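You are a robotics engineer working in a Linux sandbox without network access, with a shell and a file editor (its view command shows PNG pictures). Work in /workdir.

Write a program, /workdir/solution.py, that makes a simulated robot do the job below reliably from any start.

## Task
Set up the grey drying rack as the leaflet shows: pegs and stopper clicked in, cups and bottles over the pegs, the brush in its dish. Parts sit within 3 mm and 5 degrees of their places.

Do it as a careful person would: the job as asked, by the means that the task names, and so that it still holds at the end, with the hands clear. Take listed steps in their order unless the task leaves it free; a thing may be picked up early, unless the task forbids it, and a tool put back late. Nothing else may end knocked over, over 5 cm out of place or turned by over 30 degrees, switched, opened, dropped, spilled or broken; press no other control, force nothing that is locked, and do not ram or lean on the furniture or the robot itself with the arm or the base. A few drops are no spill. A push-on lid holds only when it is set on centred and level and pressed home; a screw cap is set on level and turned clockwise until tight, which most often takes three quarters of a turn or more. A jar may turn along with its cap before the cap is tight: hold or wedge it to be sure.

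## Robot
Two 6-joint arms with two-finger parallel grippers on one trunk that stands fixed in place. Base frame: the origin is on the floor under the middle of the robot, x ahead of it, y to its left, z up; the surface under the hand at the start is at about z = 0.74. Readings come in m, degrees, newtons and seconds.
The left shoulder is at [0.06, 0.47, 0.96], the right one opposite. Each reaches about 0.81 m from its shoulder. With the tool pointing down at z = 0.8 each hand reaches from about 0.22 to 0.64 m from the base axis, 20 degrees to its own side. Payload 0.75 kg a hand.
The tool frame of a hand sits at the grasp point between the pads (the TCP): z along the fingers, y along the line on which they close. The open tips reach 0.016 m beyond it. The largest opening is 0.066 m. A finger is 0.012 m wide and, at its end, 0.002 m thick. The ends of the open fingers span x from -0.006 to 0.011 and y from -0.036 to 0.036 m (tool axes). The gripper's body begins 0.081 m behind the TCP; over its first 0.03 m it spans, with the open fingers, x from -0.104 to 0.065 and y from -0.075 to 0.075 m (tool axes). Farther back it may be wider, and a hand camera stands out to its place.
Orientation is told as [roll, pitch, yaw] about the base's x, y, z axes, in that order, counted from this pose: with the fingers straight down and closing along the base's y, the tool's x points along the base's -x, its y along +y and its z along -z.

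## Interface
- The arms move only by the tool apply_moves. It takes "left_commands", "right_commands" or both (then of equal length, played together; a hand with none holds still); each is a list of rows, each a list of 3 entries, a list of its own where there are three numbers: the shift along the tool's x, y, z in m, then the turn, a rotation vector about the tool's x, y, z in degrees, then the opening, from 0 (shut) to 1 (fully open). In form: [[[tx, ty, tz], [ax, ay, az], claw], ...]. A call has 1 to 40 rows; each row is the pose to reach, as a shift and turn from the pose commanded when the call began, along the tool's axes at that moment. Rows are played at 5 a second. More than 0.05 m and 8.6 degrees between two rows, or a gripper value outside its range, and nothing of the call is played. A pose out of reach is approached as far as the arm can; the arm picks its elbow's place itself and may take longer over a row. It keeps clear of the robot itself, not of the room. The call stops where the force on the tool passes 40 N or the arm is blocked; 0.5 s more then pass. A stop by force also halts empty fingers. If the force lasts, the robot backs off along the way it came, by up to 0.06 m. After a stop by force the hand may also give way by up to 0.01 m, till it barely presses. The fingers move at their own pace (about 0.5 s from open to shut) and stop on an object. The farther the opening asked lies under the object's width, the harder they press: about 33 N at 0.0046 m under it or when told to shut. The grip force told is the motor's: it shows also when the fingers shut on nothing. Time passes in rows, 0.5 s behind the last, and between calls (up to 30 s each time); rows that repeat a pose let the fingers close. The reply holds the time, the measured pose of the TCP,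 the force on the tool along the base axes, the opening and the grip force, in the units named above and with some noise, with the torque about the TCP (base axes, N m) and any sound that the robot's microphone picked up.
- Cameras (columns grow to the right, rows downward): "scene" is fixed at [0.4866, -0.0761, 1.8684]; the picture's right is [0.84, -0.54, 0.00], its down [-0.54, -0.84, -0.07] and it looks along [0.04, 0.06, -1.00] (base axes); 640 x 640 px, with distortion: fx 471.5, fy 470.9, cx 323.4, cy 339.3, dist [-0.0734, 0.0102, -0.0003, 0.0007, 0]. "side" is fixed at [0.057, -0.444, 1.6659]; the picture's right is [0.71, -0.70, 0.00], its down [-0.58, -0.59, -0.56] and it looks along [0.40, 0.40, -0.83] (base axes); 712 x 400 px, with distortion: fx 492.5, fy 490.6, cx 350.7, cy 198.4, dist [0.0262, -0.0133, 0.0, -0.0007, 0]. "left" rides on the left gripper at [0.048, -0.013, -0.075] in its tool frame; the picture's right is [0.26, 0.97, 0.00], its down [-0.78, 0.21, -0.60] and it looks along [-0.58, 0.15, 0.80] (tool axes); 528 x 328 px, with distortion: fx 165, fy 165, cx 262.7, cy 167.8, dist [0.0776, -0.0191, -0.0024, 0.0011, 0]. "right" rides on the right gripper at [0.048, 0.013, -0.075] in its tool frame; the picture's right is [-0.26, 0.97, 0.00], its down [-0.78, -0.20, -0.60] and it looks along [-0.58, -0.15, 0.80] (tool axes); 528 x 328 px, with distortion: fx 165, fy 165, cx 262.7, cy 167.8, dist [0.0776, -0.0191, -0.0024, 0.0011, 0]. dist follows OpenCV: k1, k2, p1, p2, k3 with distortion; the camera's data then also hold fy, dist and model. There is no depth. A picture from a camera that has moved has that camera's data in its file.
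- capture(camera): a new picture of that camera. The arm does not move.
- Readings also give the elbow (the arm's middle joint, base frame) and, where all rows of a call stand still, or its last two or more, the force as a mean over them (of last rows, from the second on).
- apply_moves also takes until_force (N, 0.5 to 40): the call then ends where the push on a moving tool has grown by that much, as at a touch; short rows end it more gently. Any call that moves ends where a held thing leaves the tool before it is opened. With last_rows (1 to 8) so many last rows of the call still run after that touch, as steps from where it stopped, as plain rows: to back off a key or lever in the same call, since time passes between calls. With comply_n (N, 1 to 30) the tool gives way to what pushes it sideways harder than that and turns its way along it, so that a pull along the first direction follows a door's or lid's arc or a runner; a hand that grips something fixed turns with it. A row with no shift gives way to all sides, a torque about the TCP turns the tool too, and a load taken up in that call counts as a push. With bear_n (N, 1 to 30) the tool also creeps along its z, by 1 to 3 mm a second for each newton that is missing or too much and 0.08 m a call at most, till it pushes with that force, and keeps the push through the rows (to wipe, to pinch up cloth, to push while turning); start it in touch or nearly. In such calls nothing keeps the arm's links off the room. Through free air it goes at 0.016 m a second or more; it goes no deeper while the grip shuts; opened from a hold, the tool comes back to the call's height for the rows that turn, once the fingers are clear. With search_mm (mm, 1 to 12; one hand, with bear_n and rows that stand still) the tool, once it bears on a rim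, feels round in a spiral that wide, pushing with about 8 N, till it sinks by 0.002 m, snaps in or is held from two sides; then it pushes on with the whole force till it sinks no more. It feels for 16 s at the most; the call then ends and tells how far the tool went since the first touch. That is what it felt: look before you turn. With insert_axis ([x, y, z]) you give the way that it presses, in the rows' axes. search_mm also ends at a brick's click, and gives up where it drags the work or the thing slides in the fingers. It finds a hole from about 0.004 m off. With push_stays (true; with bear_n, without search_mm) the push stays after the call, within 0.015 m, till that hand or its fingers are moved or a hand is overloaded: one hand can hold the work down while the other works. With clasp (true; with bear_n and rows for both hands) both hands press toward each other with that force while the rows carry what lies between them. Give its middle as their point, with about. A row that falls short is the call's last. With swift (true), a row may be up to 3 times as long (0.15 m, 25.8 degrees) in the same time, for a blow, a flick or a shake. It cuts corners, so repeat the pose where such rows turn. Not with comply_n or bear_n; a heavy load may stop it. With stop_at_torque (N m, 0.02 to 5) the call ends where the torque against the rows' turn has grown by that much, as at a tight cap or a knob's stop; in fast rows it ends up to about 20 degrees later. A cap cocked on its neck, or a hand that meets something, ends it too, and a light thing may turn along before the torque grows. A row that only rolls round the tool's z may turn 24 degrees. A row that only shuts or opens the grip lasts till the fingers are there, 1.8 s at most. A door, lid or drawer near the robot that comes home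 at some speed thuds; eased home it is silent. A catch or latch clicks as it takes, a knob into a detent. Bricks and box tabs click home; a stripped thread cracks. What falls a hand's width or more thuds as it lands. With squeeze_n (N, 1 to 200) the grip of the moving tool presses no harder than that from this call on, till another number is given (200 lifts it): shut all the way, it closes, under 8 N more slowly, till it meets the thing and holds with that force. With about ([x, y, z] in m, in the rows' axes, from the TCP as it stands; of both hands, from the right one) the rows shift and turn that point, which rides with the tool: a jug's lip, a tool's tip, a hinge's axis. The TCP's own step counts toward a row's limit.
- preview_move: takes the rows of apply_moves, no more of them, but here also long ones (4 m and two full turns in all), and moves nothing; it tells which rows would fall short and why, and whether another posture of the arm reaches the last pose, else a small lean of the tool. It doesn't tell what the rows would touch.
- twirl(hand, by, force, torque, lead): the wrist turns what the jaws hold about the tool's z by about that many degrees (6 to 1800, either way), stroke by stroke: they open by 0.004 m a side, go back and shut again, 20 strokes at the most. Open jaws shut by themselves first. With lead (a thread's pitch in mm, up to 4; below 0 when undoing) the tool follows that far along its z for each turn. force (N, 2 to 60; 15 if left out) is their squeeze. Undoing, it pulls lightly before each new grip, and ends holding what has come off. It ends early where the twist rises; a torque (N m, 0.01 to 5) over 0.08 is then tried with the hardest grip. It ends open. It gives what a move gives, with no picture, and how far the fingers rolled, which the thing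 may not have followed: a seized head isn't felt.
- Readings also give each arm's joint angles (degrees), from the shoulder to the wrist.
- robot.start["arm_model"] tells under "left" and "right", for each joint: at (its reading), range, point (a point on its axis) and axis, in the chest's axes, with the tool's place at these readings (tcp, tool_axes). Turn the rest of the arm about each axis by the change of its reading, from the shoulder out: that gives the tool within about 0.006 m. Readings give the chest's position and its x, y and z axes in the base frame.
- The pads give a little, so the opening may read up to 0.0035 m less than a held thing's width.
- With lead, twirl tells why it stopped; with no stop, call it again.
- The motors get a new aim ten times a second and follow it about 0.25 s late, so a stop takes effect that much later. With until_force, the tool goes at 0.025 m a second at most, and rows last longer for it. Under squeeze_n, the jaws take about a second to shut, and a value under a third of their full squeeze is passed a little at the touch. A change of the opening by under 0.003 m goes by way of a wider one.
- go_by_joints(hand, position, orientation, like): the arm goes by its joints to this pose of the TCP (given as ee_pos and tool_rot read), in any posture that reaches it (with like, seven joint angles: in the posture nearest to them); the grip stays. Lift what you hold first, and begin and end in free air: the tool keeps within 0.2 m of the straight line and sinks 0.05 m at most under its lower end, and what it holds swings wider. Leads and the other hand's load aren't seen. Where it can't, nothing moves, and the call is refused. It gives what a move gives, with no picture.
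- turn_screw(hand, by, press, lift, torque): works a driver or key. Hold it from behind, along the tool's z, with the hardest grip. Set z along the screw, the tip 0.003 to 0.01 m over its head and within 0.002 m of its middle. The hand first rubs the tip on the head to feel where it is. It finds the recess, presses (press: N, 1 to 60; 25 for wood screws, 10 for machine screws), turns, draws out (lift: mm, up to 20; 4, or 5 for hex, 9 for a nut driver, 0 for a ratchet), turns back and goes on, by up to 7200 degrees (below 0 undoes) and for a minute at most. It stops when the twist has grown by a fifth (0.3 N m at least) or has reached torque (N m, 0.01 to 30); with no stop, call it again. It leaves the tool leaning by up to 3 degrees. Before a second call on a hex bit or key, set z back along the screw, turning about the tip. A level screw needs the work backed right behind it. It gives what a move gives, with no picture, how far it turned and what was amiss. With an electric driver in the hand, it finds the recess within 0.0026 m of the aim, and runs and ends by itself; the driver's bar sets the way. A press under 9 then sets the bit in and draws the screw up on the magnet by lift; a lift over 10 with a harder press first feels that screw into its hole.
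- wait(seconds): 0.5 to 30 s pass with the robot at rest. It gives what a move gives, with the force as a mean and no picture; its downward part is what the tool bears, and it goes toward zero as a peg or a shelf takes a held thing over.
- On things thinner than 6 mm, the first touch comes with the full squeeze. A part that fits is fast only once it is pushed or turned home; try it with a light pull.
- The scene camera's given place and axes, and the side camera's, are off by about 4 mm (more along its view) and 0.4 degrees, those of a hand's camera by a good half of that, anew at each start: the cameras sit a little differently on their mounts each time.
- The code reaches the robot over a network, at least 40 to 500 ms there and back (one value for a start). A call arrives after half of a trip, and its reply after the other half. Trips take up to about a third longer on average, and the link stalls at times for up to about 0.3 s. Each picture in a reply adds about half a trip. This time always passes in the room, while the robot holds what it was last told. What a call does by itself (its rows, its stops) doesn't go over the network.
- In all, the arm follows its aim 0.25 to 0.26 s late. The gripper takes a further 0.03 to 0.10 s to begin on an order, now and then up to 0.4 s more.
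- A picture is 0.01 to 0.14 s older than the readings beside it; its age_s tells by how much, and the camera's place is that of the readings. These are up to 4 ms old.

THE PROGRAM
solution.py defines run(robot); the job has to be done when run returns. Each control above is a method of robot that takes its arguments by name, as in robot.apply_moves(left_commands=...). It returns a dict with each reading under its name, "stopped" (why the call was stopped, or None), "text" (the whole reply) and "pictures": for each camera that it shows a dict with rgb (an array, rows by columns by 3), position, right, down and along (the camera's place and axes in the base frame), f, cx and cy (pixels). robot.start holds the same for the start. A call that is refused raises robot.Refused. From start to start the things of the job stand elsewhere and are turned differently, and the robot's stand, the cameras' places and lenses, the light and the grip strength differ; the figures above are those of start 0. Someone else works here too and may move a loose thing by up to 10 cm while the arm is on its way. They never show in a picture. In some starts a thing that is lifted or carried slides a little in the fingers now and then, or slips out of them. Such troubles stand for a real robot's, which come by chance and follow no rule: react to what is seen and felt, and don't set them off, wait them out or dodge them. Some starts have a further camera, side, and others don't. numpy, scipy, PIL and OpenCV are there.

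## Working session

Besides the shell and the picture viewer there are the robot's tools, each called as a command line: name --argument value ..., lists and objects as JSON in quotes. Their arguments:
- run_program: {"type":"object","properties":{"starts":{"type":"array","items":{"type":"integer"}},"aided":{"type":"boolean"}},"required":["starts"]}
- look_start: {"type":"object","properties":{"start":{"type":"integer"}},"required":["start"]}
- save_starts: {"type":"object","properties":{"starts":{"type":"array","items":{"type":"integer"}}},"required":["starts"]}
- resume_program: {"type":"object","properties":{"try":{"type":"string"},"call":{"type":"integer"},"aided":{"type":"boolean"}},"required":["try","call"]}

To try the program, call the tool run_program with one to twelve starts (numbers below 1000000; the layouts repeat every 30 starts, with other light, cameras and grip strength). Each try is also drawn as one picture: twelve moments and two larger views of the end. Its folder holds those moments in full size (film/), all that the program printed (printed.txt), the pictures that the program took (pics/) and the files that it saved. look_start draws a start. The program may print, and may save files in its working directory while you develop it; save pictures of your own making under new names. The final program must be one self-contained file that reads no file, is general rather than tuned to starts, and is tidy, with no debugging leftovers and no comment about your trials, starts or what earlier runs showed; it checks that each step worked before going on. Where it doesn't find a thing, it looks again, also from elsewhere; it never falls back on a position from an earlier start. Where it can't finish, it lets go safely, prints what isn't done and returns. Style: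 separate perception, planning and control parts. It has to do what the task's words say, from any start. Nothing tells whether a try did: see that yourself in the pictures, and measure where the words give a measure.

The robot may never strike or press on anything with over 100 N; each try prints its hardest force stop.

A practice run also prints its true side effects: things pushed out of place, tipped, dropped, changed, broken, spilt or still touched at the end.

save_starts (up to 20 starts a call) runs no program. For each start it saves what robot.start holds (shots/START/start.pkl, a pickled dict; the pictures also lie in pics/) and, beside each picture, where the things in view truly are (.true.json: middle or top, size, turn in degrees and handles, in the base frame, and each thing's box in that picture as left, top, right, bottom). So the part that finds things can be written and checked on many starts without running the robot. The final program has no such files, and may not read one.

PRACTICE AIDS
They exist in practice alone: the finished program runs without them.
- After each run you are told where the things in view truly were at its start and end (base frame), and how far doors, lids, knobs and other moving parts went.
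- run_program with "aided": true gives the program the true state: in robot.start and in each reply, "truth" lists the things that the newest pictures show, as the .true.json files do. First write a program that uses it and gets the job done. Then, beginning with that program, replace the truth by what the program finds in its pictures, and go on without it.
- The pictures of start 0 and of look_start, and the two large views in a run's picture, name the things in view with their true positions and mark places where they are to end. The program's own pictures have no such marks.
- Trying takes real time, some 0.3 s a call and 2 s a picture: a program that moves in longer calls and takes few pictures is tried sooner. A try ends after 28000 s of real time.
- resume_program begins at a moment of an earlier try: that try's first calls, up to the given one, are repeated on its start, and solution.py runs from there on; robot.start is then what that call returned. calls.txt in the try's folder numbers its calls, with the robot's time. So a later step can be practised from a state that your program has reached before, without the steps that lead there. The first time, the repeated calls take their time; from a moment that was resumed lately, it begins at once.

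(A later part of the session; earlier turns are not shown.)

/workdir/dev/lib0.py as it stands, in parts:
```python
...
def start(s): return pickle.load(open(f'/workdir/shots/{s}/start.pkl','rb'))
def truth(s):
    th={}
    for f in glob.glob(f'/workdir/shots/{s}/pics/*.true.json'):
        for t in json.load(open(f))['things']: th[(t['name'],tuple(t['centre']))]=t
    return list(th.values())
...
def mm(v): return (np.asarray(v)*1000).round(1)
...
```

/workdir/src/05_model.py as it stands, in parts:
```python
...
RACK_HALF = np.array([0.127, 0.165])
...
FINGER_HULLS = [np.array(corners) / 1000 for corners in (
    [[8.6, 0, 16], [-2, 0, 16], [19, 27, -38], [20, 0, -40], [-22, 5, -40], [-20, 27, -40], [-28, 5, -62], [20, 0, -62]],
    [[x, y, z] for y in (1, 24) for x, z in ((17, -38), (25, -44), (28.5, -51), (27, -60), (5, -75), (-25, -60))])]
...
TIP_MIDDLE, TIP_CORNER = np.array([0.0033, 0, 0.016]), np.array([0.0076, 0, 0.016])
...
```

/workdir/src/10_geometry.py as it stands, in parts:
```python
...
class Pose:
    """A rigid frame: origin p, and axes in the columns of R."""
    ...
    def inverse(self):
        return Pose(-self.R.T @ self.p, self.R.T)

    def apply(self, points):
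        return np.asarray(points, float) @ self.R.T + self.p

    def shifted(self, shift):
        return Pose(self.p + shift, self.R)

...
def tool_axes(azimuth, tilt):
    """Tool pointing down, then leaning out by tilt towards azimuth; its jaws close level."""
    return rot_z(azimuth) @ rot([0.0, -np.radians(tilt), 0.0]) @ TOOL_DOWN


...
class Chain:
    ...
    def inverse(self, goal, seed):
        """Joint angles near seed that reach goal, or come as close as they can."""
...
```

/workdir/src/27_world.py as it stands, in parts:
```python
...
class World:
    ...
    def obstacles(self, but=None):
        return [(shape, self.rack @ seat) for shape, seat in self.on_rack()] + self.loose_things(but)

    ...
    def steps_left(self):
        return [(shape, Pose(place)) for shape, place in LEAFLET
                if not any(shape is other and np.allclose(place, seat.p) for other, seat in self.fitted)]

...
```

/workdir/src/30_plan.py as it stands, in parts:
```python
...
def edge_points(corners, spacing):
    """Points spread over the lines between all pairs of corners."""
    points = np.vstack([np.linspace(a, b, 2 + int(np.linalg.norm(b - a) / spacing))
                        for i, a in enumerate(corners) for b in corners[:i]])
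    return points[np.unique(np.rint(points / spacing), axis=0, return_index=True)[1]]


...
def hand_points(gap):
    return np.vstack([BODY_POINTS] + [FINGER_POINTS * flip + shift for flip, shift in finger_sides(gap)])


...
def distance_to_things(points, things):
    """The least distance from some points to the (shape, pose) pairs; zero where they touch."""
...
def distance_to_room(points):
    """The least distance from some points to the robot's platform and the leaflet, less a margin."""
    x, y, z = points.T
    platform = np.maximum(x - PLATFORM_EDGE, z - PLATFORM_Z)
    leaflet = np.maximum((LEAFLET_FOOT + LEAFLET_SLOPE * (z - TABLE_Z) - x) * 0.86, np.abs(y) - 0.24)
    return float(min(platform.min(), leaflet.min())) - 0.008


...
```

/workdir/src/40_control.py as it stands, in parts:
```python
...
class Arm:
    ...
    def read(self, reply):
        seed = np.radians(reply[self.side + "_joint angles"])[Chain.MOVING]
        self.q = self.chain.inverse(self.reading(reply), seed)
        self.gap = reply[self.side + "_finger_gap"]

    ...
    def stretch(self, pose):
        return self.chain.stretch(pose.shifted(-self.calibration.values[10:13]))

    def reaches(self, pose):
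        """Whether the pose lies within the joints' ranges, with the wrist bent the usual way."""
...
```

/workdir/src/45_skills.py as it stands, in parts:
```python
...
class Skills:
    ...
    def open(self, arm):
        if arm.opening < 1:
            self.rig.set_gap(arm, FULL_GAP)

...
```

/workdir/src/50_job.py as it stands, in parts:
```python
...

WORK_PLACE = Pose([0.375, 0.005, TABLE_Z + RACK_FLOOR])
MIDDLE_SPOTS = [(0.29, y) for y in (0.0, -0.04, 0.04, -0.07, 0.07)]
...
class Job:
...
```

```bash
cd /workdir; cat > tmp/t1.py <<'E'
exec(open('dev/lib0.py').read())
class R: start=start(0)
job=Job(R); w=job.world; w.rack=WORK_PLACE; w.fitted=w.steps_left(); T=w.obstacles(); P=hand_points(0.0); res=[]
for arm in job.rig.arms:
  res=[]
  for y in (0.08,0.1,0.125,0.145):
    for az in (0,-15,-30,-45,-60,-75,-90):
      for tilt in (-10,0,5,10,15,20,25):
        Rm=tool_axes(az*arm.sign,tilt); poses=[Pose(w.rack.apply([-RACK_HALF[0]-0.003-g,y*arm.sign,-0.007])-Rm@TIP_MIDDLE,Rm) for g in (-0.002,0.012)]
        far=poses[0].shifted([0.2,0,0])
        a=min(distance_to_things(p.apply(P),T) for p in poses); b=min(distance_to_room(p.apply(P)) for p in poses)+.008
        res.append((min(a,b),y,az,tilt,a,b,arm.stretch(far),arm.reaches(poses[0])))
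  for r in sorted(res,key=lambda r:-r[0])[:9]: print(arm.side,r[1:4],mm(r[4:7]),r[7])
E
python tmp/t1.py
```

```text
left (0.08, -60, 0) [  2.3   8.9 549.1] True
left (0.08, -60, 5) [  2.2   5.4 530.9] True
left (0.08, -60, 10) [  2.4   1.1 512.9] True
left (0.145, -60, 10) [  1.7   1.1 470.3] True
left (0.08, -30, 0) [  1.8   0.5 549.1] True
left (0.08, -45, 0) [  3.8   0.5 549.2] True
left (0.145, -75, 15) [  0.4   1.5 460.3] True
left (0.08, 0, -10) [  0.   16.9 575.5] True
left (0.08, 0, 0) [  0.    1.3 548.2] True
right (0.125, 0, -10) [ 24.2  16.9 552.7] True
right (0.145, 0, -10) [ 24.2  16.9 540.2] True
right (0.125, -75, 0) [ 32.   12.5 524.6] True
right (0.125, -90, 0) [ 31.7  12.5 524. ] True
right (0.145, -75, 0) [ 32.   12.5 511.3] True
right (0.145, -90, 0) [ 32.   12.5 510.7] True
right (0.1, -75, 0) [ 12.3  12.5 541.7] True
right (0.125, -60, -10) [ 12.4  11.6 560.7] True
right (0.145, -60, -10) [ 11.6  11.6 547.1] True
```

```bash
cd /workdir; cat > tmp/t1.py <<'E'
exec(open('dev/lib0.py').read())
class R: start=start(0)
job=Job(R); w=job.world; w.rack=WORK_PLACE; w.fitted=w.steps_left(); T=w.obstacles(); P=hand_points(0.0); res=[]
F=np.vstack([edge_points(FINGER_HULLS[0],0.002)*f for f in ([1,1,1],[1,-1,1])])
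arm=job.rig.left
for y in (0.08,0.125,0.145,0.152):
  for az in (0,-30,-45,-60,-75,-90,-100,-110,-120,-135,-150):
    for tilt in (-10,0,5,10,15,20,25,30,35,40,45):
        Rm=tool_axes(az*arm.sign,tilt); p=Pose(w.rack.apply([-RACK_HALF[0],y*arm.sign,-0.007])-Rm@TIP_MIDDLE,Rm)
        L=w.rack.inverse().apply(p.apply(F)); m=(L[:,2]<0.005)&(np.abs(L[:,1])<0.16); g=L[m,0].max()+RACK_HALF[0]
        poses=[p.shifted([-g-k,0,0]) for k in (-0.001,0.008)]
        far=poses[0].shifted([0.2,0,0])
        a=min(distance_to_things(p.apply(P),T) for p in poses); b=min(distance_to_room(p.apply(P)) for p in poses)+.008
        res.append((min(a,b),y,az,tilt,a,b,arm.stretch(far),g,arm.reaches(poses[0])))
for r in sorted(res,key=lambda r:-r[0])[:14]: print(arm.side,r[1:4],mm(r[4:8]),r[8])
E
python tmp/t1.py
```

```text
left (0.152, -135, 45) [ 12.5  24.9 519.3  22.5] True
left (0.152, -135, 40) [ 12.4  18.  512.2  23.5] True
left (0.152, -135, 35) [ 11.9  16.  508.4  21.3] True
left (0.152, -120, 45) [ 16.   11.1 488.2  15.3] True
left (0.152, -120, 40) [ 11.   13.4 489.8  10.2] True
left (0.08, -135, 0) [ 10.   12.5 541.1   8.9] True
left (0.152, -135, 30) [  9.1  17.8 506.2  17.6] True
left (0.152, -120, 35) [  8.8  12.9 487.1  10.5] True
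left (0.08, -120, 0) [  8.5  12.5 542.4   8.2] True
left (0.152, -110, 30) [  9.1   8.4 468.9   8.6] True
left (0.145, -120, 35) [  9.6   8.4 482.7  18.9] True
left (0.152, -110, 35) [ 12.4   8.4 467.5   9. ] True
left (0.145, -120, 45) [ 14.7   8.4 484.1  22.7] True
left (0.145, -135, 40) [  8.3  18.  515.2  23.5] True
```

```bash
cd /workdir; sed -i 's/WORK_PLACE = Pose(\[0.375, 0.005/WORK_PLACE = Pose([0.39, -0.005/' src/50_job.py; sed -i 's/for y in (0.08,0.125,0.145,0.152)/for y in (0.079,0.125,0.14)/; s/:14\]/:10]/' tmp/t1.py; python tmp/t1.py; python - <<'E'
exec(open('/workdir/dev/lib0.py').read())
import numpy as np
a=[];b=[]
for s in range(30):
    T=truth(s); a.append(max(t['centre'][1] for t in T if 'cup' in t['name'] or 'bottle' in t['name'])); b.append(min(t['centre'][1] for t in T if 'peg' in t['name'] or 'dish' in t['name']))
print(np.sort(a)[[0,15,-1]]*1e3,np.sort(b)[[0,15,-1]]*1e3)
E
python tmp/plan.py 0 1 2 3
```

```text
left (0.14, -120, 45) [ 12.2  17.2 502.4  24.2] True
left (0.14, -110, 40) [ 11.2  11.5 481.7  18.1] True
left (0.079, -45, 0) [ 10.4  11.7 561.6  10.5] True
left (0.14, -110, 45) [ 15.4  10.1 479.2  21.1] True
left (0.079, -135, 0) [  9.3  12.5 559.4   8.9] True
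left (0.14, -120, 40) [  8.8  16.5 502.9  20.8] True
left (0.079, -120, 0) [  8.2  12.5 560.8   8.2] True
left (0.079, -60, 5) [  8.    9.5 545.    8.1] True
left (0.14, -110, 35) [  8.   10.5 483.8  16.5] True
left (0.079, -60, 0) [  7.6  12.5 562.1   9.5] True
[-275. -251. -224.] [242. 264. 301.]
0 l20/0 r15/0 l20/0 r15/0 | l15/0 l15/0 l20/0 l20/0 l20/0 - l20/0 l20/0 l25/0 r15/0 r30/2 r20/0 r20/0 r25/1 r20/1 r20/0 r15/0 r50/3 r30/0 t2
1 l15/0 r15/0 l20/0 r15/0 | l20/0 l20/0 l20/0 l20/0 l20/0 - l25/0 l25/0 l25/0 r15/0 r30/2 r20/0 r20/0 r25/1 r15/1 r20/0 r15/0 r50/3 r30/0 t2
2 l20/0 r15/0 l20/0 r15/0 | l20/0 l20/0 l20/0 l20/0 l20/0 - l20/0 l20/0 l25/0 r15/0 r30/2 r20/0 r20/0 r25/1 r15/1 r20/0 r15/0 r50/3 r30/0 t2
3 l20/0 r15/0 l20/0 r15/0 | l15/0 l20/0 l20/0 l20/0 l20/0 - l25/0 l20/0 l25/0 r15/0 r30/1 r20/0 r20/0 r25/1 r20/1 r20/0 r15/0 r50/3 r30/0 t2
```

```bash
cd /workdir && wc -l src/*.py dev/*.py && cat src/00_head.py src/05_model.py src/10_geometry.py
```

```text
    13 src/00_head.py
    92 src/05_model.py
   157 src/10_geometry.py
   271 src/20_vision.py
   102 src/22_things.py
   110 src/23_scene.py
    65 src/25_calib.py
    61 src/27_world.py
   172 src/30_plan.py
   185 src/40_control.py
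   342 src/45_skills.py
   195 src/50_job.py
    36 dev/base.py
    10 dev/build.py
    32 dev/cam.py
    57 dev/devlib.py
    20 dev/e1.py
    30 dev/e2.py
    23 dev/e3.py
    47 dev/e4.py
    28 dev/e5.py
    38 dev/e6.py
    43 dev/e7.py
    38 dev/kin.py
    37 dev/lib0.py
    13 dev/mont.py
  2217 total
"""Sets up the drying rack as its leaflet shows.

The rack is drawn close so that both arms can work on it, is fitted out part by part in the
leaflet's order, and is pushed back. The scene camera tells where things are; the hand cameras,
calibrated on the rack, guide each grasp and each insertion, and check the result.
"""

import cv2
import numpy as np
from scipy.optimize import least_squares
from scipy.spatial.transform import Rotation


# ----------------------------------------------------------------------------
# What the things look like (metres)
# ----------------------------------------------------------------------------

TABLE_Z = 0.74
TRAY_Z = 0.744
TABLE = np.array([[0.17, -0.62], [0.73, 0.62]])
EDGE_NOISE = 1.0            # pixels, per mark

BRIGHT = (0.33, 0.34, 0.33)
DARK = (-0.33, -0.34, -0.33)
WHITE = [(0.0, 0.3, 0.7)]
PALE = (-400, 400, -1, 0.15, 0.48)
RACK_GREY = np.array([79.0, 85.0, 91.0])


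class Shape:
    """A turned solid.

    profile: (radius, height) pairs in mm from the foot up.
    contrast: mixes of red, green and blue in which it stands out from what is around it.
    colour: its ranges of hue and saturation, and its least brightness.
    grip: the height at which it is gripped, and how far that lies beyond the TCP, in mm."""

    def __init__(self, name, profile, contrast, colour=None, grip=(0, 0)):
        self.name, self.contrast, self.colour = name, contrast, colour
        self.profile = np.array(profile, float) / 1000
        self.grip_height, self.grip_depth = np.array(grip, float) / 1000
        self.radius, self.height = self.profile.max(0)
        self.grip_width = 2 * np.interp(self.grip_height, self.profile[:, 1], self.profile[:, 0])


CUP = [(28, 0), (25, 54), (22.5, 57)]
BOTTLE = [(24, 0), (24, 19.5), (28.5, 27), (28.3, 138), (25.3, 141)]
SHORT_PEG = Shape("short peg", [(21, 0), (21, 1), (17, 8), (9.3, 9), (8.2, 40), (5.3, 44)],
                  WHITE, PALE, (29, 3))
TALL_PEG = Shape("tall peg", [(16.5, 0), (16.5, 1), (12.8, 8), (8.7, 9), (7.4, 90), (5.2, 94.3)],
                 [(-0.4, 1, -0.6)], (72, 110, 0.42, 1.1, 0.15), (55, 0))
STOPPER = Shape("stopper", [(7.5, 0), (9, 1.5), (9, 6.9), (12.8, 7), (13, 17.7), (11.3, 20)],
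                [(1, -0.7, -0.3)], (-8, 11, 0.58, 1.1, 0.22), (16, 10))
DISH = Shape("dish", [(26, 0), (28.8, 2.6), (28.8, 24.5)], WHITE, PALE, (19, 7))
BRUSH = Shape("brush", [(22, 0), (20.5, 22), (21.6, 23), (21.6, 32.3), (19, 33.7), (10.4, 37.6), (10.6, 44),
                        (15.8, 50), (15.7, 61.6), (11.2, 66)],
              [(-0.6, 1.8, -1.2), (0.7, 0.1, -0.9), (0.3, 0.5, -0.3)], (30.5, 43, 0.39, 0.78, 0.22), (56, 6))
ORANGE_CUP = Shape("orange cup", CUP, [(1, -0.3, -0.7), (0.7, 0, 0)], (12, 33, 0.55, 1.1, 0.2), (44, 2))
YELLOW_CUP = Shape("yellow cup", CUP, [(0.3, 0.7, -1), (0.3, 0.4, 0)], (39.5, 64, 0.45, 1.1, 0.2), (44, 2))
BLUE_CUP = Shape("blue cup", CUP, [(-1, 0, 1), (0, 0, 0.7)], (200, 230, 0.34, 1.1, 0.12), (44, 2))
PINK_BOTTLE = Shape("pink bottle", BOTTLE, [(1, -1, 0), (0.5, 0, 0)], (322, 358, 0.22, 0.64, 0.25), (108, 0))
PURPLE_BOTTLE = Shape("purple bottle", BOTTLE, [(0, -1, 1), (0, 0, 0.5)], (250, 290, 0.3, 1.1, 0.15), (108, 0))

# The rack's frame lies in the middle of its ribbed floor, x away from the robot and y to its left.
RACK_FLOOR = 0.0135
RACK_HALF = np.array([0.127, 0.165])
RACK_RIM = 0.005
RIB_PITCH = 0.01256
RIB_WIDTH = 0.0015
STUD = Shape("stud", [(4.9, 0), (4.9, 10.3), (3.5, 11.8)], [BRIGHT])
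DRAIN = Shape("drain", [(16, 0), (16, 8)], [BRIGHT])
STUDS = np.array([[-85, 120], [-85, 38], [-85, -44], [-3, 120], [-3, 38], [-3, -44], [81, 115], [81, 15]]) / 1000
DRAIN_AT = np.array([-0.060, -0.122])
RING_AT = np.array([0.073, -0.115])
FIRM = (STUD, SHORT_PEG, TALL_PEG, STOPPER)

# The leaflet's steps: each part with its place on the rack.
LEAFLET = ([(SHORT_PEG, (*STUDS[k], 0)) for k in (5, 2, 4, 1, 3, 0)]
           + [(TALL_PEG, (*STUDS[k], 0)) for k in (7, 6)]
           + [(STOPPER, (*DRAIN_AT, 0.001)), (DISH, (*RING_AT, 0))]
           + [(cup, (*STUDS[k], 0)) for cup, k in ((YELLOW_CUP, 3), (BLUE_CUP, 4), (ORANGE_CUP, 5),
                                                   (ORANGE_CUP, 0), (YELLOW_CUP, 1), (BLUE_CUP, 2))]
           + [(BRUSH, (*RING_AT, 0.003)), (PINK_BOTTLE, (*STUDS[6], 0)), (PURPLE_BOTTLE, (*STUDS[7], 0))])

# For each kind: how high above its seat it passes over what it goes on, and where it must be in line.
WAY_IN = {SHORT_PEG: (0.015, 0.015), TALL_PEG: (0.015, 0.015), STOPPER: (0.011, 0.011), DISH: (0.012, 0.009),
          BRUSH: (0.028, 0.005), ORANGE_CUP: (0.05, 0.011), YELLOW_CUP: (0.05, 0.011), BLUE_CUP: (0.05, 0.011),
          PINK_BOTTLE: (0.1, 0.011), PURPLE_BOTTLE: (0.1, 0.011)}
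# For what clicks in: how high it sits once started, and the height and finger gap at which it is pressed.
CLICK = {SHORT_PEG: (0.0095, 0.0085, 0.024), TALL_PEG: (0.0095, 0.0085, 0.021), STOPPER: (0.005, 0.020, 0.008)}

# A finger in the tool's frame, y counted outwards from its pad: knee, tip (two corners) and root.
FINGER_EDGE = np.array([[17.2, 23.5, -31.0], [8.6, 0.1, 16.0], [-2.0, 0.2, 16.2], [-22.0, 5.6, -40.0]]) / 1000
FINGER_HULLS = [np.array(corners) / 1000 for corners in (
    [[8.6, 0, 16], [-2, 0, 16], [19, 27, -38], [20, 0, -40], [-22, 5, -40], [-20, 27, -40], [-28, 5, -62], [20, 0, -62]],
    [[x, y, z] for y in (1, 24) for x, z in ((17, -38), (25, -44), (28.5, -51), (27, -60), (5, -75), (-25, -60))])]

# The gripper's body as boxes in the tool's frame: rail, camera, the bracket opposite it, and wrist.
HAND_BOXES = [((-0.033, -0.077, -0.125), (0.033, 0.077, -0.080)), ((0.03, -0.028, -0.115), (0.067, 0.028, -0.068)),
              ((-0.106, -0.028, -0.13), (-0.03, 0.028, -0.080)), ((-0.05, -0.04, -0.23), (0.05, 0.04, -0.125))]
FULL_GAP = 0.066
PAD_MIDDLE = 0.0025
TIP_MIDDLE, TIP_CORNER = np.array([0.0033, 0, 0.016]), np.array([0.0076, 0, 0.016])
PLATFORM_EDGE, PLATFORM_Z = 0.168, 0.83
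LEAFLET_FOOT, LEAFLET_SLOPE = 0.728, 0.58
# ----------------------------------------------------------------------------
# Geometry
# ----------------------------------------------------------------------------

UP = np.array([0.0, 0.0, 1.0])
TOOL_DOWN = np.diag([-1.0, 1.0, -1.0])


def unit(v):
    v = np.asarray(v, float)
    return v / np.maximum(np.linalg.norm(v, axis=-1, keepdims=True), 1e-12)


def rot(vector):
    """Rotation matrix of a rotation vector (radians)."""
    return cv2.Rodrigues(np.asarray(vector, float))[0]


def rotvec(matrix):
    return Rotation.from_matrix(matrix).as_rotvec()


def rot_z(degrees):
    return rot([0.0, 0.0, np.radians(degrees)])


def rot_between(a, b):
    """The smallest rotation that turns unit vector a into unit vector b."""
    axis = np.cross(a, b)
    size = np.linalg.norm(axis)
    if size < 1e-9:
        return np.eye(3) if a @ b > 0 else rot(np.pi * unit(np.cross(a, [0.6, 0.7, 0.4])))
    return rot(axis / size * np.arctan2(size, a @ b))


def angle_between(a, b):
    return float(np.degrees(np.arccos(np.clip(unit(a) @ unit(b), -1.0, 1.0))))


def heading(v):
    return float(np.degrees(np.arctan2(v[1], v[0])))


def wrap(degrees):
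    return (degrees + 180.0) % 360.0 - 180.0


def box_corners(low, high):
    return np.stack(np.meshgrid(*zip(low, high)), -1).reshape(-1, 3)


class Pose:
    """A rigid frame: origin p, and axes in the columns of R."""

    def __init__(self, p=(0.0, 0.0, 0.0), R=None):
        self.p = np.array(p, float)
        self.R = np.eye(3) if R is None else np.array(R, float)

    def __matmul__(self, other):
        return Pose(self.p + self.R @ other.p, self.R @ other.R)

    def inverse(self):
        return Pose(-self.R.T @ self.p, self.R.T)

    def apply(self, points):
        return np.asarray(points, float) @ self.R.T + self.p

    def shifted(self, shift):
        return Pose(self.p + shift, self.R)

    def raised(self, height):
        return Pose(self.p + height * UP, self.R)

    def nudged(self, step):
        """Shifted by step[:3], and turned about its own origin by step[3:]."""
        return Pose(self.p + step[:3], rot(step[3:]) @ self.R)

    def step_to(self, other):
        return np.r_[other.p - self.p, rotvec(other.R @ self.R.T)]

    @property
    def axis(self):
        return self.R[:, 2]

    @property
    def lean(self):
        return angle_between(self.axis, UP)

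    @property
    def yaw(self):
        return heading(self.R[:, 0])


def tool_axes(azimuth, tilt):
    """Tool pointing down, then leaning out by tilt towards azimuth; its jaws close level."""
    return rot_z(azimuth) @ rot([0.0, -np.radians(tilt), 0.0]) @ TOOL_DOWN


def axes_of_reading(angles):
    return Rotation.from_euler("xyz", angles, degrees=True).as_matrix() @ TOOL_DOWN


def reading_of_axes(R):
    return Rotation.from_matrix(R @ TOOL_DOWN).as_euler("xyz", degrees=True)


class Chain:
    """Forward and inverse kinematics of one arm, from the model that the robot reports."""

    MOVING = [0, 1, 3, 4, 5, 6]

    def __init__(self, start, side):
        model = start["arm_model"][side]
        chest = Pose(start["chest position"], np.array(start["chest axes"]).T)
        self.rest = np.radians(model["at"])[self.MOVING]
        self.limits = np.radians(model["range"])[self.MOVING]
        self.points = chest.apply(model["point"])[self.MOVING]
        self.axes = unit(np.array(model["axis"])[self.MOVING] @ chest.R.T)
        axes = Rotation.from_matrix(np.array(model["tool_axes"]).T).as_matrix()
        self.tool = chest @ Pose(model["tcp"], axes)
        self.shoulder = self.points[1]
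        self.hand_length = np.linalg.norm(self.tool.p - self.points[4])

    def _links(self, q):
        R, t = np.eye(3), np.zeros(3)
        axes, points = [], []
        for axis, point, turn in zip(self.axes, self.points, q - self.rest):
            axes.append(R @ axis)
            points.append(R @ point + t)
            r = rot(axis * turn)
            t = t + R @ (point - r @ point)
            R = R @ r
        return Pose(t, R) @ self.tool, np.array(axes), np.array(points)

    def joint_places(self, q):
        return self._links(q)[2]

    def forward(self, q):
        """The tool's pose and its Jacobian."""
        pose, axes, points = self._links(q)
        return pose, np.vstack([np.cross(axes, pose.p - points).T, axes.T])

    def inverse(self, goal, seed):
        """Joint angles near seed that reach goal, or come as close as they can."""
        q = np.array(seed, float)
        for _ in range(40):
            pose, J = self.forward(q)
            error = pose.step_to(goal)
            if np.abs(error).max() < 1e-6:
                break
            step = np.linalg.solve(J.T @ J + 1e-6 * np.eye(6), J.T @ error)
            q += step * min(1.0, 0.3 / max(np.abs(step).max(), 1e-9))
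        return q

    def stretch(self, pose):
        """Distance from the shoulder to the wrist."""
        return np.linalg.norm(pose.p - self.hand_length * pose.axis - self.shoulder)
```

```bash
cd /workdir && cat src/45_skills.py
```

```text
# ----------------------------------------------------------------------------
# Skills: single actions, each guided and checked by the cameras
# ----------------------------------------------------------------------------

class Trouble(Exception):
    """A step has not worked."""


class Load:
    """A part in a hand; grip is its pose in the tool's frame, and source the place it came from."""

    def __init__(self, plan, shape, grip, source):
        self.plan, self.arm, self.shape, self.grip, self.source = plan, plan.arm, shape, grip, source

    def tool_for(self, foot, azimuth):
        """The tool's pose that stands the part upright on a foot point."""
        R = tool_axes(azimuth, self.plan.tilt)
        R = rot_between(R @ self.grip.axis, UP) @ R
        return Pose(foot - R @ self.grip.p, R)

    def points(self):
        return np.vstack([hand_points(self.arm.gap), self.grip.apply(solid_points(self.shape))])


class Skills:
    def __init__(self, rig, world):
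        self.rig, self.world = rig, world
        self.load = None

    # --- moving about

    @staticmethod
    def rest_pose(arm):
        return Pose([0.25, 0.42 * arm.sign, 0.98], tool_axes(0, 0))

    def move(self, arm, *waypoints, speed=FAST):
        stopped = self.rig.move(arm, *waypoints, speed=speed)
        if stopped:
            raise Trouble(f"the {arm.side} arm {stopped}")

    def travel(self, arm, goal):
        """Go to a pose over all that stands in the way, the other arm having made room."""
        for other in self.rig.arms:
            if other is not arm:
                self.park(other)
        self.cross(arm, goal)

    def cross(self, arm, goal):
        points = self.load.points() if self.load and self.load.arm is arm else hand_points(arm.gap)
        self.move(arm, *plan_route(arm, arm.pose, goal, points, TABLE_Z + 0.035, self.world.obstacles()))

    def park(self, arm):
        if np.linalg.norm(arm.pose.p - self.rest_pose(arm).p) > 0.04:
            self.cross(arm, self.rest_pose(arm))

    def open(self, arm):
        if arm.opening < 1:
            self.rig.set_gap(arm, FULL_GAP)

    # --- calibration

    def find_fingers(self, arm):
        """Measure where the camera sits on the hand, from the open fingers against the bare table."""
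        self.open(arm)
        for y in (0.3, 0.2, 0.4):
            self.travel(arm, Pose([0.27, y * arm.sign, 0.9], tool_axes(0, -10)))
            view = View(self.rig.picture(arm.side), arm.calibration.stated_mount)
            fit = fit_pose(view, lambda pose: finger_marks(view, pose, arm.gap), Pose(), [0.003] * 3 + [1e-5] * 3, 8, (5, 3, 2))
            note("fingers", mm(fit.pose.p), fit.support)  # DEV
            if fit.good(0.6):
                arm.calibration.mount = arm.calibration.stated_mount.shifted(-fit.pose.p)
                return

    def calibrate(self, arm):
        """Look at the bare rack from several sides, to learn where the arm truly is."""
        world, balances = self.world, []
        calibration = arm.calibration = arm.calibration.afresh()
        for x, y, z, azimuth, tilt in ((-0.12, 0.06, 0.88, 0, 0), (-0.09, 0.10, 0.86, -40, 5), (-0.14, 0.05, 0.84, 0, 30),
                                       (-0.06, 0.05, 0.86, -45, 35), (-0.20, -0.04, 0.83, -30, 25),
                                       (-0.07, 0.13, 0.85, -70, 20), (-0.22, 0.12, 0.82, -20, 20),
                                       (-0.04, 0.03, 0.81, -45, 45)):
            goal = Pose([world.rack.p[0] + x, y * arm.sign, z], tool_axes(azimuth * arm.sign, tilt))
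            self.travel(arm, within_reach(arm, goal))
            view = self.rig.hand_view(arm)
            if len(calibration.sightings) < 3:
                view.pose = aim_at_studs(view, world.rack.apply(np.c_[STUDS, np.full(len(STUDS), 0.007)])) or view.pose
            spread = [0.005] * 3 + [0.02] * 3
            fit = fit_pose(view, lambda pose: rack_marks(view, pose, world.on_rack(), ribs=False), world.rack, spread, 6, (4, 3))
            fit = fit_pose(view, lambda pose: rack_marks(view, pose, world.on_rack()), world.rack, spread, 0, (3, 2, 2), fit.pose)
            note("cal", arm.side, pstr(world.rack.step_to(fit.pose)), "%.2f" % fit.support, fit.count)  # DEV
            if fit.good(0.6, 80):
                calibration.learn(arm.q, view.pose, fit, world.rack, np.zeros(6))
                balances.append(grey_balance(view, fit.pose))
        self.park(arm)
        before = world.rack
        self.locate_rack()
        if np.linalg.norm(world.rack.p - before.p) > 0.003 or len(balances) < 5:
            raise Trouble(f"the {arm.side} hand's camera cannot make out the rack")
        world.rack = before
        self.rig.gains[arm.side] = np.median(balances, 0)

    # --- looking

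    def locate_rack(self):
        """Find the rack afresh in a scene picture, which is handed back."""
        world, view = self.world, self.rig.scene_view()
        guess = find_rack(view, world.on_rack())
        fit = guess and fit_rack(view, guess, world.on_rack(), 0.01, 3, ribs=False)
        note("rack located", fit and (mm(fit.pose.p), round(fit.pose.yaw, 1), round(fit.support, 2)))  # DEV
        if not (fit and fit.good(0.5)):
            raise Trouble("the rack cannot be made out")
        world.place_rack(fit.pose)
        return view

    def sight_rack(self, view, doubt, hiding=()):
        """Refine the rack's place from a hand's picture, in which some things hide a part of it."""
        world = self.world
        cover = cover_of(view, nearer_than(view, world.rack, world.loose_things()) + list(hiding), 3)
        fit = fit_rack(view, world.rack, world.on_rack(), doubt, int(4 + 600 * doubt), cover)
        note("rack seen", pstr(world.rack.step_to(fit.pose)), "%.2f" % fit.support, fit.count)  # DEV
        shot("rack", view, rack_marks(view, fit.pose, world.on_rack(), cover))  # DEV
        if not fit.good(0.5, 40):
            raise Trouble("the rack is not where it was")
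        world.place_rack(fit.pose)

    def sight_standing(self, arm, thing, doubt, search):
        """Refine a standing thing's place from a hand's picture; tell by how much it has changed."""
        view, shape = self.rig.hand_view(arm), thing.shape
        cover = cover_of(view, nearer_than(view, thing.pose, self.world.obstacles(thing)))
        fit = fit_standing(view, shape, thing.pose, doubt, search, cover)
        filled = agreement(view, shape, fit.pose, cover)[0]
        note("take", shape.name, mm(fit.pose.p - thing.pose.p), "%.2f" % fit.support, fit.count, "%.2f" % filled)  # DEV
        shot("take", view, [solid_marks(view, shape, fit.pose, cover)])  # DEV
        if not fit.good(0.45, 20):
            raise Trouble(f"the {shape.name} is not where it was")
        change, thing.pose = np.linalg.norm(fit.pose.p - thing.pose.p), fit.pose
        return change

    def sight_load(self):
        """Measure how the held part sits in the fingers; the picture is handed back."""
        load = self.load
        arm, shape = load.arm, load.shape
        if arm.gap < 0.5 * shape.grip_width:
            raise Trouble(f"the {shape.name} is not in the hand")
        view = self.rig.hand_view(arm)
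        guess, spread = arm.pose @ load.grip, [0.0015, 0.0015, 0.003, 0.02, 0.02, 1e-4]
        fit = fit_solid(view, shape, guess, spread, 4)
        if not fit.good(0.75, 20):
            slid = fit_solid(view, shape, guess, [0.003] * 3 + [0.08, 0.08, 1e-4], 8, None, (0, -0.004, -0.008, -0.013))
            fit = slid if slid.support > fit.support + 0.1 else fit
        note("held", pstr(guess.step_to(fit.pose)), "%.2f" % fit.support, fit.count, "gap", mm(arm.gap))  # DEV
        shot("held", view, [solid_marks(view, shape, fit.pose)])  # DEV
        if fit.good(0.45, 20):
            load.grip = arm.pose.inverse() @ fit.pose
        return view

    def inspect(self, arm, shape, seat):
        """The fit of a part that has been let go at its seat, in the rack's frame."""
        world, view = self.world, self.rig.hand_view(arm)
        self.sight_rack(view, 0.002, [(shape, world.rack @ seat), (shape, (world.rack @ seat).raised(0.005))])
        place = world.rack @ seat
        cover = cover_of(view, [item for item in nearer_than(view, place, world.obstacles())
                                if item[0] is DISH or np.linalg.norm(item[1].p - place.p) > 0.02])
        fit = fit_solid(view, shape, place, [0.003, 0.003, 0.0005, 1e-4, 1e-4, 1e-4], 6, cover)
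        askew = fit_solid(view, shape, place, [0.003, 0.003, 0.003, 0.06, 0.06, 1e-4], 8, cover, (0, 0.004, 0.008))
        note("result", shape.name, pstr(place.step_to(fit.pose)), "%.2f" % fit.support, "| free", pstr(place.step_to(askew.pose)), "%.2f" % askew.support)  # DEV
        if askew.support > fit.support + 0.12:
            fit = askew
        shot("result", view, [solid_marks(view, shape, fit.pose, cover)])  # DEV
        fit.pose = world.rack.inverse() @ fit.pose
        return fit

    # --- taking and putting

    def take(self, thing, plan, lift=0.02):
        """Grip a standing thing and lift it a little."""
        rig, arm, shape = self.rig, plan.arm, thing.shape
        back = stand_off(shape, plan.tilt)

        def grasp():
            return grasp_pose(shape, thing.pose.p, plan.take_azimuth, plan.tilt)

        self.open(arm)
        self.travel(arm, backed_off(grasp(), back))
        if self.sight_standing(arm, thing, 0.01, 14) > 0.006:
            self.move(arm, backed_off(grasp(), back), speed=STEADY)
            self.sight_standing(arm, thing, 0.005, 8)
        play = (FULL_GAP - shape.grip_width) / 2
        rig.settle(arm, backed_off(grasp(), back), max(play / 4, 0.0015), 0.005)
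        self.move(arm, backed_off(grasp(), 0.002), speed=SLOW)
        if self.sight_standing(arm, thing, 0.002, 5) > 0.005:
            raise Trouble(f"the {shape.name} has moved")
        rig.settle(arm, grasp(), 0.0014, 0.002, 3)
        note("at grasp", pstr(grasp().step_to(arm.pose)))  # DEV
        rig.set_gap(arm, 0.0)
        note("gap", mm(arm.gap), "expected", mm(shape.grip_width), pstr(grasp().step_to(arm.pose)))  # DEV
        if not -0.006 < arm.gap - shape.grip_width < 0.004:
            raise Trouble(f"the fingers have not closed on the {shape.name}")
        grip = arm.pose.inverse() @ thing.pose
        grip.p[1] -= (grip.p + shape.grip_height * grip.axis)[1]
        self.world.loose.remove(thing)
        self.load = Load(plan, shape, grip, thing.pose.p)
        self.move(arm, arm.pose.raised(lift), speed=STEADY)

    def line_up(self, seat, height, doubt):
        """Measure the held part against the rack, and bring it to a height straight above its seat."""
        load = self.load
        view = self.sight_load()
        self.sight_rack(view, doubt, [(load.shape, load.arm.pose @ load.grip)])
        goal = load.tool_for(self.world.rack.apply(seat.p), load.plan.put_azimuth)
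        self.move(load.arm, Pose([*goal.p[:2], load.arm.pose.p[2]], goal.R), goal.raised(height), speed=2 * SLOW)

    def bring_over(self, seat, passing=True):
        """Carry the held part to just above its seat; give the tool's pose for the seat itself."""
        load, world = self.load, self.world
        lift, near = WAY_IN[load.shape]

        def goal():
            return load.tool_for(world.rack.apply(seat.p), load.plan.put_azimuth)

        if passing:
            self.travel(load.arm, goal().raised(lift + HOVER))
            self.line_up(seat, near, 0.004)
        view = self.sight_load()
        self.sight_rack(view, 0.002, [(load.shape, load.arm.pose @ load.grip)])
        self.rig.settle(load.arm, goal().raised(near if passing else 0.004), 0.0012, 0.003)
        return goal()

    def set_down(self, goal, across=0.001):
        """Lower the held part until the tool is at goal, let go and draw back."""
        rig, load = self.rig, self.load
        arm = load.arm
        rig.settle(arm, goal.raised(0.0005), across, 0.0012, 4)
        note("set down", pstr(goal.step_to(arm.pose)), force(arm))  # DEV
        if arm.pose.p[2] > goal.p[2] + 0.001:
            rig.bear_down(arm, goal.raised(-0.002), goal.p[2] - 0.002)
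            note("set down", pstr(goal.step_to(arm.pose)), force(arm))  # DEV
        self.open(arm)
        self.load = None
        self.move(arm, backed_off(arm.pose, stand_off(load.shape, load.plan.tilt)), speed=2 * SLOW)

    def put_on_table(self, foot, azimuth):
        load = self.load
        self.travel(load.arm, load.tool_for(foot, azimuth).raised(HOVER + 0.008))
        self.sight_load()
        self.set_down(load.tool_for(foot, azimuth), 0.004)
        self.world.loose.append(Thing(load.shape, Pose(foot)))

    def start_in(self, goal):
        """Push a held part that clicks in a little way onto its seat, and let go of it."""
        rig, load = self.rig, self.load
        arm, started = load.arm, CLICK[load.shape][0]
        for depth in (0.0025, 0.0055, 0.0085):
            rig.bear_down(arm, goal.raised(started - depth), goal.p[2] + started)
            note("started", pstr(goal.step_to(arm.pose)), force(arm))  # DEV
            if arm.pose.p[2] < goal.p[2] + started:
                break
        else:
            self.move(arm, goal.raised(WAY_IN[load.shape][0] + 0.005), speed=SLOW)
            return False
        rig.set_gap(arm, load.shape.grip_width + 0.009)
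        self.load = None
        return True

    def press_home(self, arm, shape, foot, R, offset=(0.0, 0.0, 0.0)):
        """Press a started part in with the fingertips, on its flange or its top; tell whether it clicked."""
        rig, (started, ledge, gap) = self.rig, CLICK[shape]
        home = Pose(foot + offset + ledge * UP - R @ TIP_CORNER, R)
        if abs(arm.gap - gap) > 0.003 or arm.pose.p[2] > home.p[2] + 0.02:
            rig.settle(arm, home.raised(started + 0.005), 0.002, 0.003)
        rig.set_gap(arm, gap)
        rig.heard, bias = "", np.zeros(3)
        for depth in (-0.003, 0.002, 0.007, 0.011, 0.015, 0.019, 0.023):
            stopped = rig.bear_down(arm, home.raised(-depth).shifted(bias), min(arm.pose.p[2], home.p[2] + 0.007))
            miss = home.step_to(arm.pose)
            note("press", mm(depth), mm(bias), pstr(miss), force(arm), mm(arm.gap))  # DEV
            if stopped or "snap" in rig.heard or "click" in rig.heard or np.hypot(*miss[:2]) > 0.005 or miss[2] < -0.003:
                break
            bias[:2] -= 0.5 * miss[:2]
        rig.move(arm, home.raised(0.008), speed=2 * SLOW)
        return "snap" in rig.heard or "click" in rig.heard

    # --- sliding the rack

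    def draw_rack(self, goal):
        """Pinch the middle of the front rim and draw the rack to goal."""
        rig, world, arm = self.rig, self.world, self.rig.left

        def pinch(rack):
            R = tool_axes(rack.yaw - 90, 10)
            return Pose(rack.apply([0.002 - RACK_HALF[0], 0, 0.0015]) - R @ TIP_MIDDLE, R)

        rig.set_gap(arm, 0.02)
        self.travel(arm, pinch(world.rack).raised(0.025))
        self.sight_rack(rig.hand_view(arm), 0.004)
        rig.settle(arm, pinch(world.rack).raised(0.009), 0.003, 0.003)
        rig.settle(arm, pinch(world.rack), 0.003, 0.001)
        rig.set_gap(arm, 0.0)
        note("pinched", pstr(pinch(world.rack).step_to(arm.pose)), force(arm), mm(arm.gap))  # DEV
        lead = np.zeros(3)
        for _ in range(5):
            if arm.gap < 0.002:
                break
            rig.move(arm, pinch(goal).shifted(lead), speed=0.05, free=False)
            miss = (arm.pose.p - pinch(goal).p) * [1, 1, 0]
            note("draw", pstr(pinch(goal).step_to(arm.pose)), force(arm), mm(arm.gap))  # DEV
            if np.linalg.norm(miss) < 0.005:
                break
            lead = np.clip(lead - 0.9 * miss, -0.06, 0.06)
        rig.move(arm, arm.pose, speed=SLOW, free=False)
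        rig.set_gap(arm, 0.014)
        self.move(arm, arm.pose.raised(0.04), speed=STEADY)
        self.open(arm)
        self.park(arm)
        self.locate_rack()

    def push_rack(self, goal):
        """Push the rack to goal, with both shut hands against its front wall."""
        rig, world = self.rig, self.world

        def against(arm, rack, gap=0.0):
            R = tool_axes(-45 * arm.sign, 25)
            return Pose(rack.apply([-RACK_HALF[0] - 0.003 - gap, 0.125 * arm.sign, -0.007]) - R @ TIP_MIDDLE, R)

        for arm in rig.arms:
            rig.set_gap(arm, 0.0)
            self.cross(arm, against(arm, world.rack, 0.012).raised(0.03))
            rig.settle(arm, against(arm, world.rack, 0.012), 0.003, 0.002)
        leads = {arm: np.zeros(3) for arm in rig.arms}
        count = 1 + int(np.linalg.norm(goal.p - world.rack.p) / 0.03)
        for rack in between(world.rack, goal, np.arange(count + 1) / count) + [goal]:
            rig.move_together({arm: [against(arm, rack).shifted(leads[arm])] for arm in rig.arms}, SLOW, False)
            for arm in rig.arms:
                miss = arm.pose.p - against(arm, rack).p
                note("push", arm.side, mm(leads[arm]), pstr(against(arm, rack).step_to(arm.pose)), force(arm))  # DEV
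                leads[arm] = np.clip(leads[arm] - 0.7 * miss, [-0.06, -0.04, -0.01], [0.06, 0.04, 0.01])
        rig.move_together({arm: [arm.pose.shifted([-0.02, 0, 0]), arm.pose.shifted([-0.04, 0.03 * arm.sign, 0.06])]
                           for arm in rig.arms}, STEADY)
        world.rack = goal
        for arm in rig.arms:
            self.park(arm)
        self.locate_rack()
```

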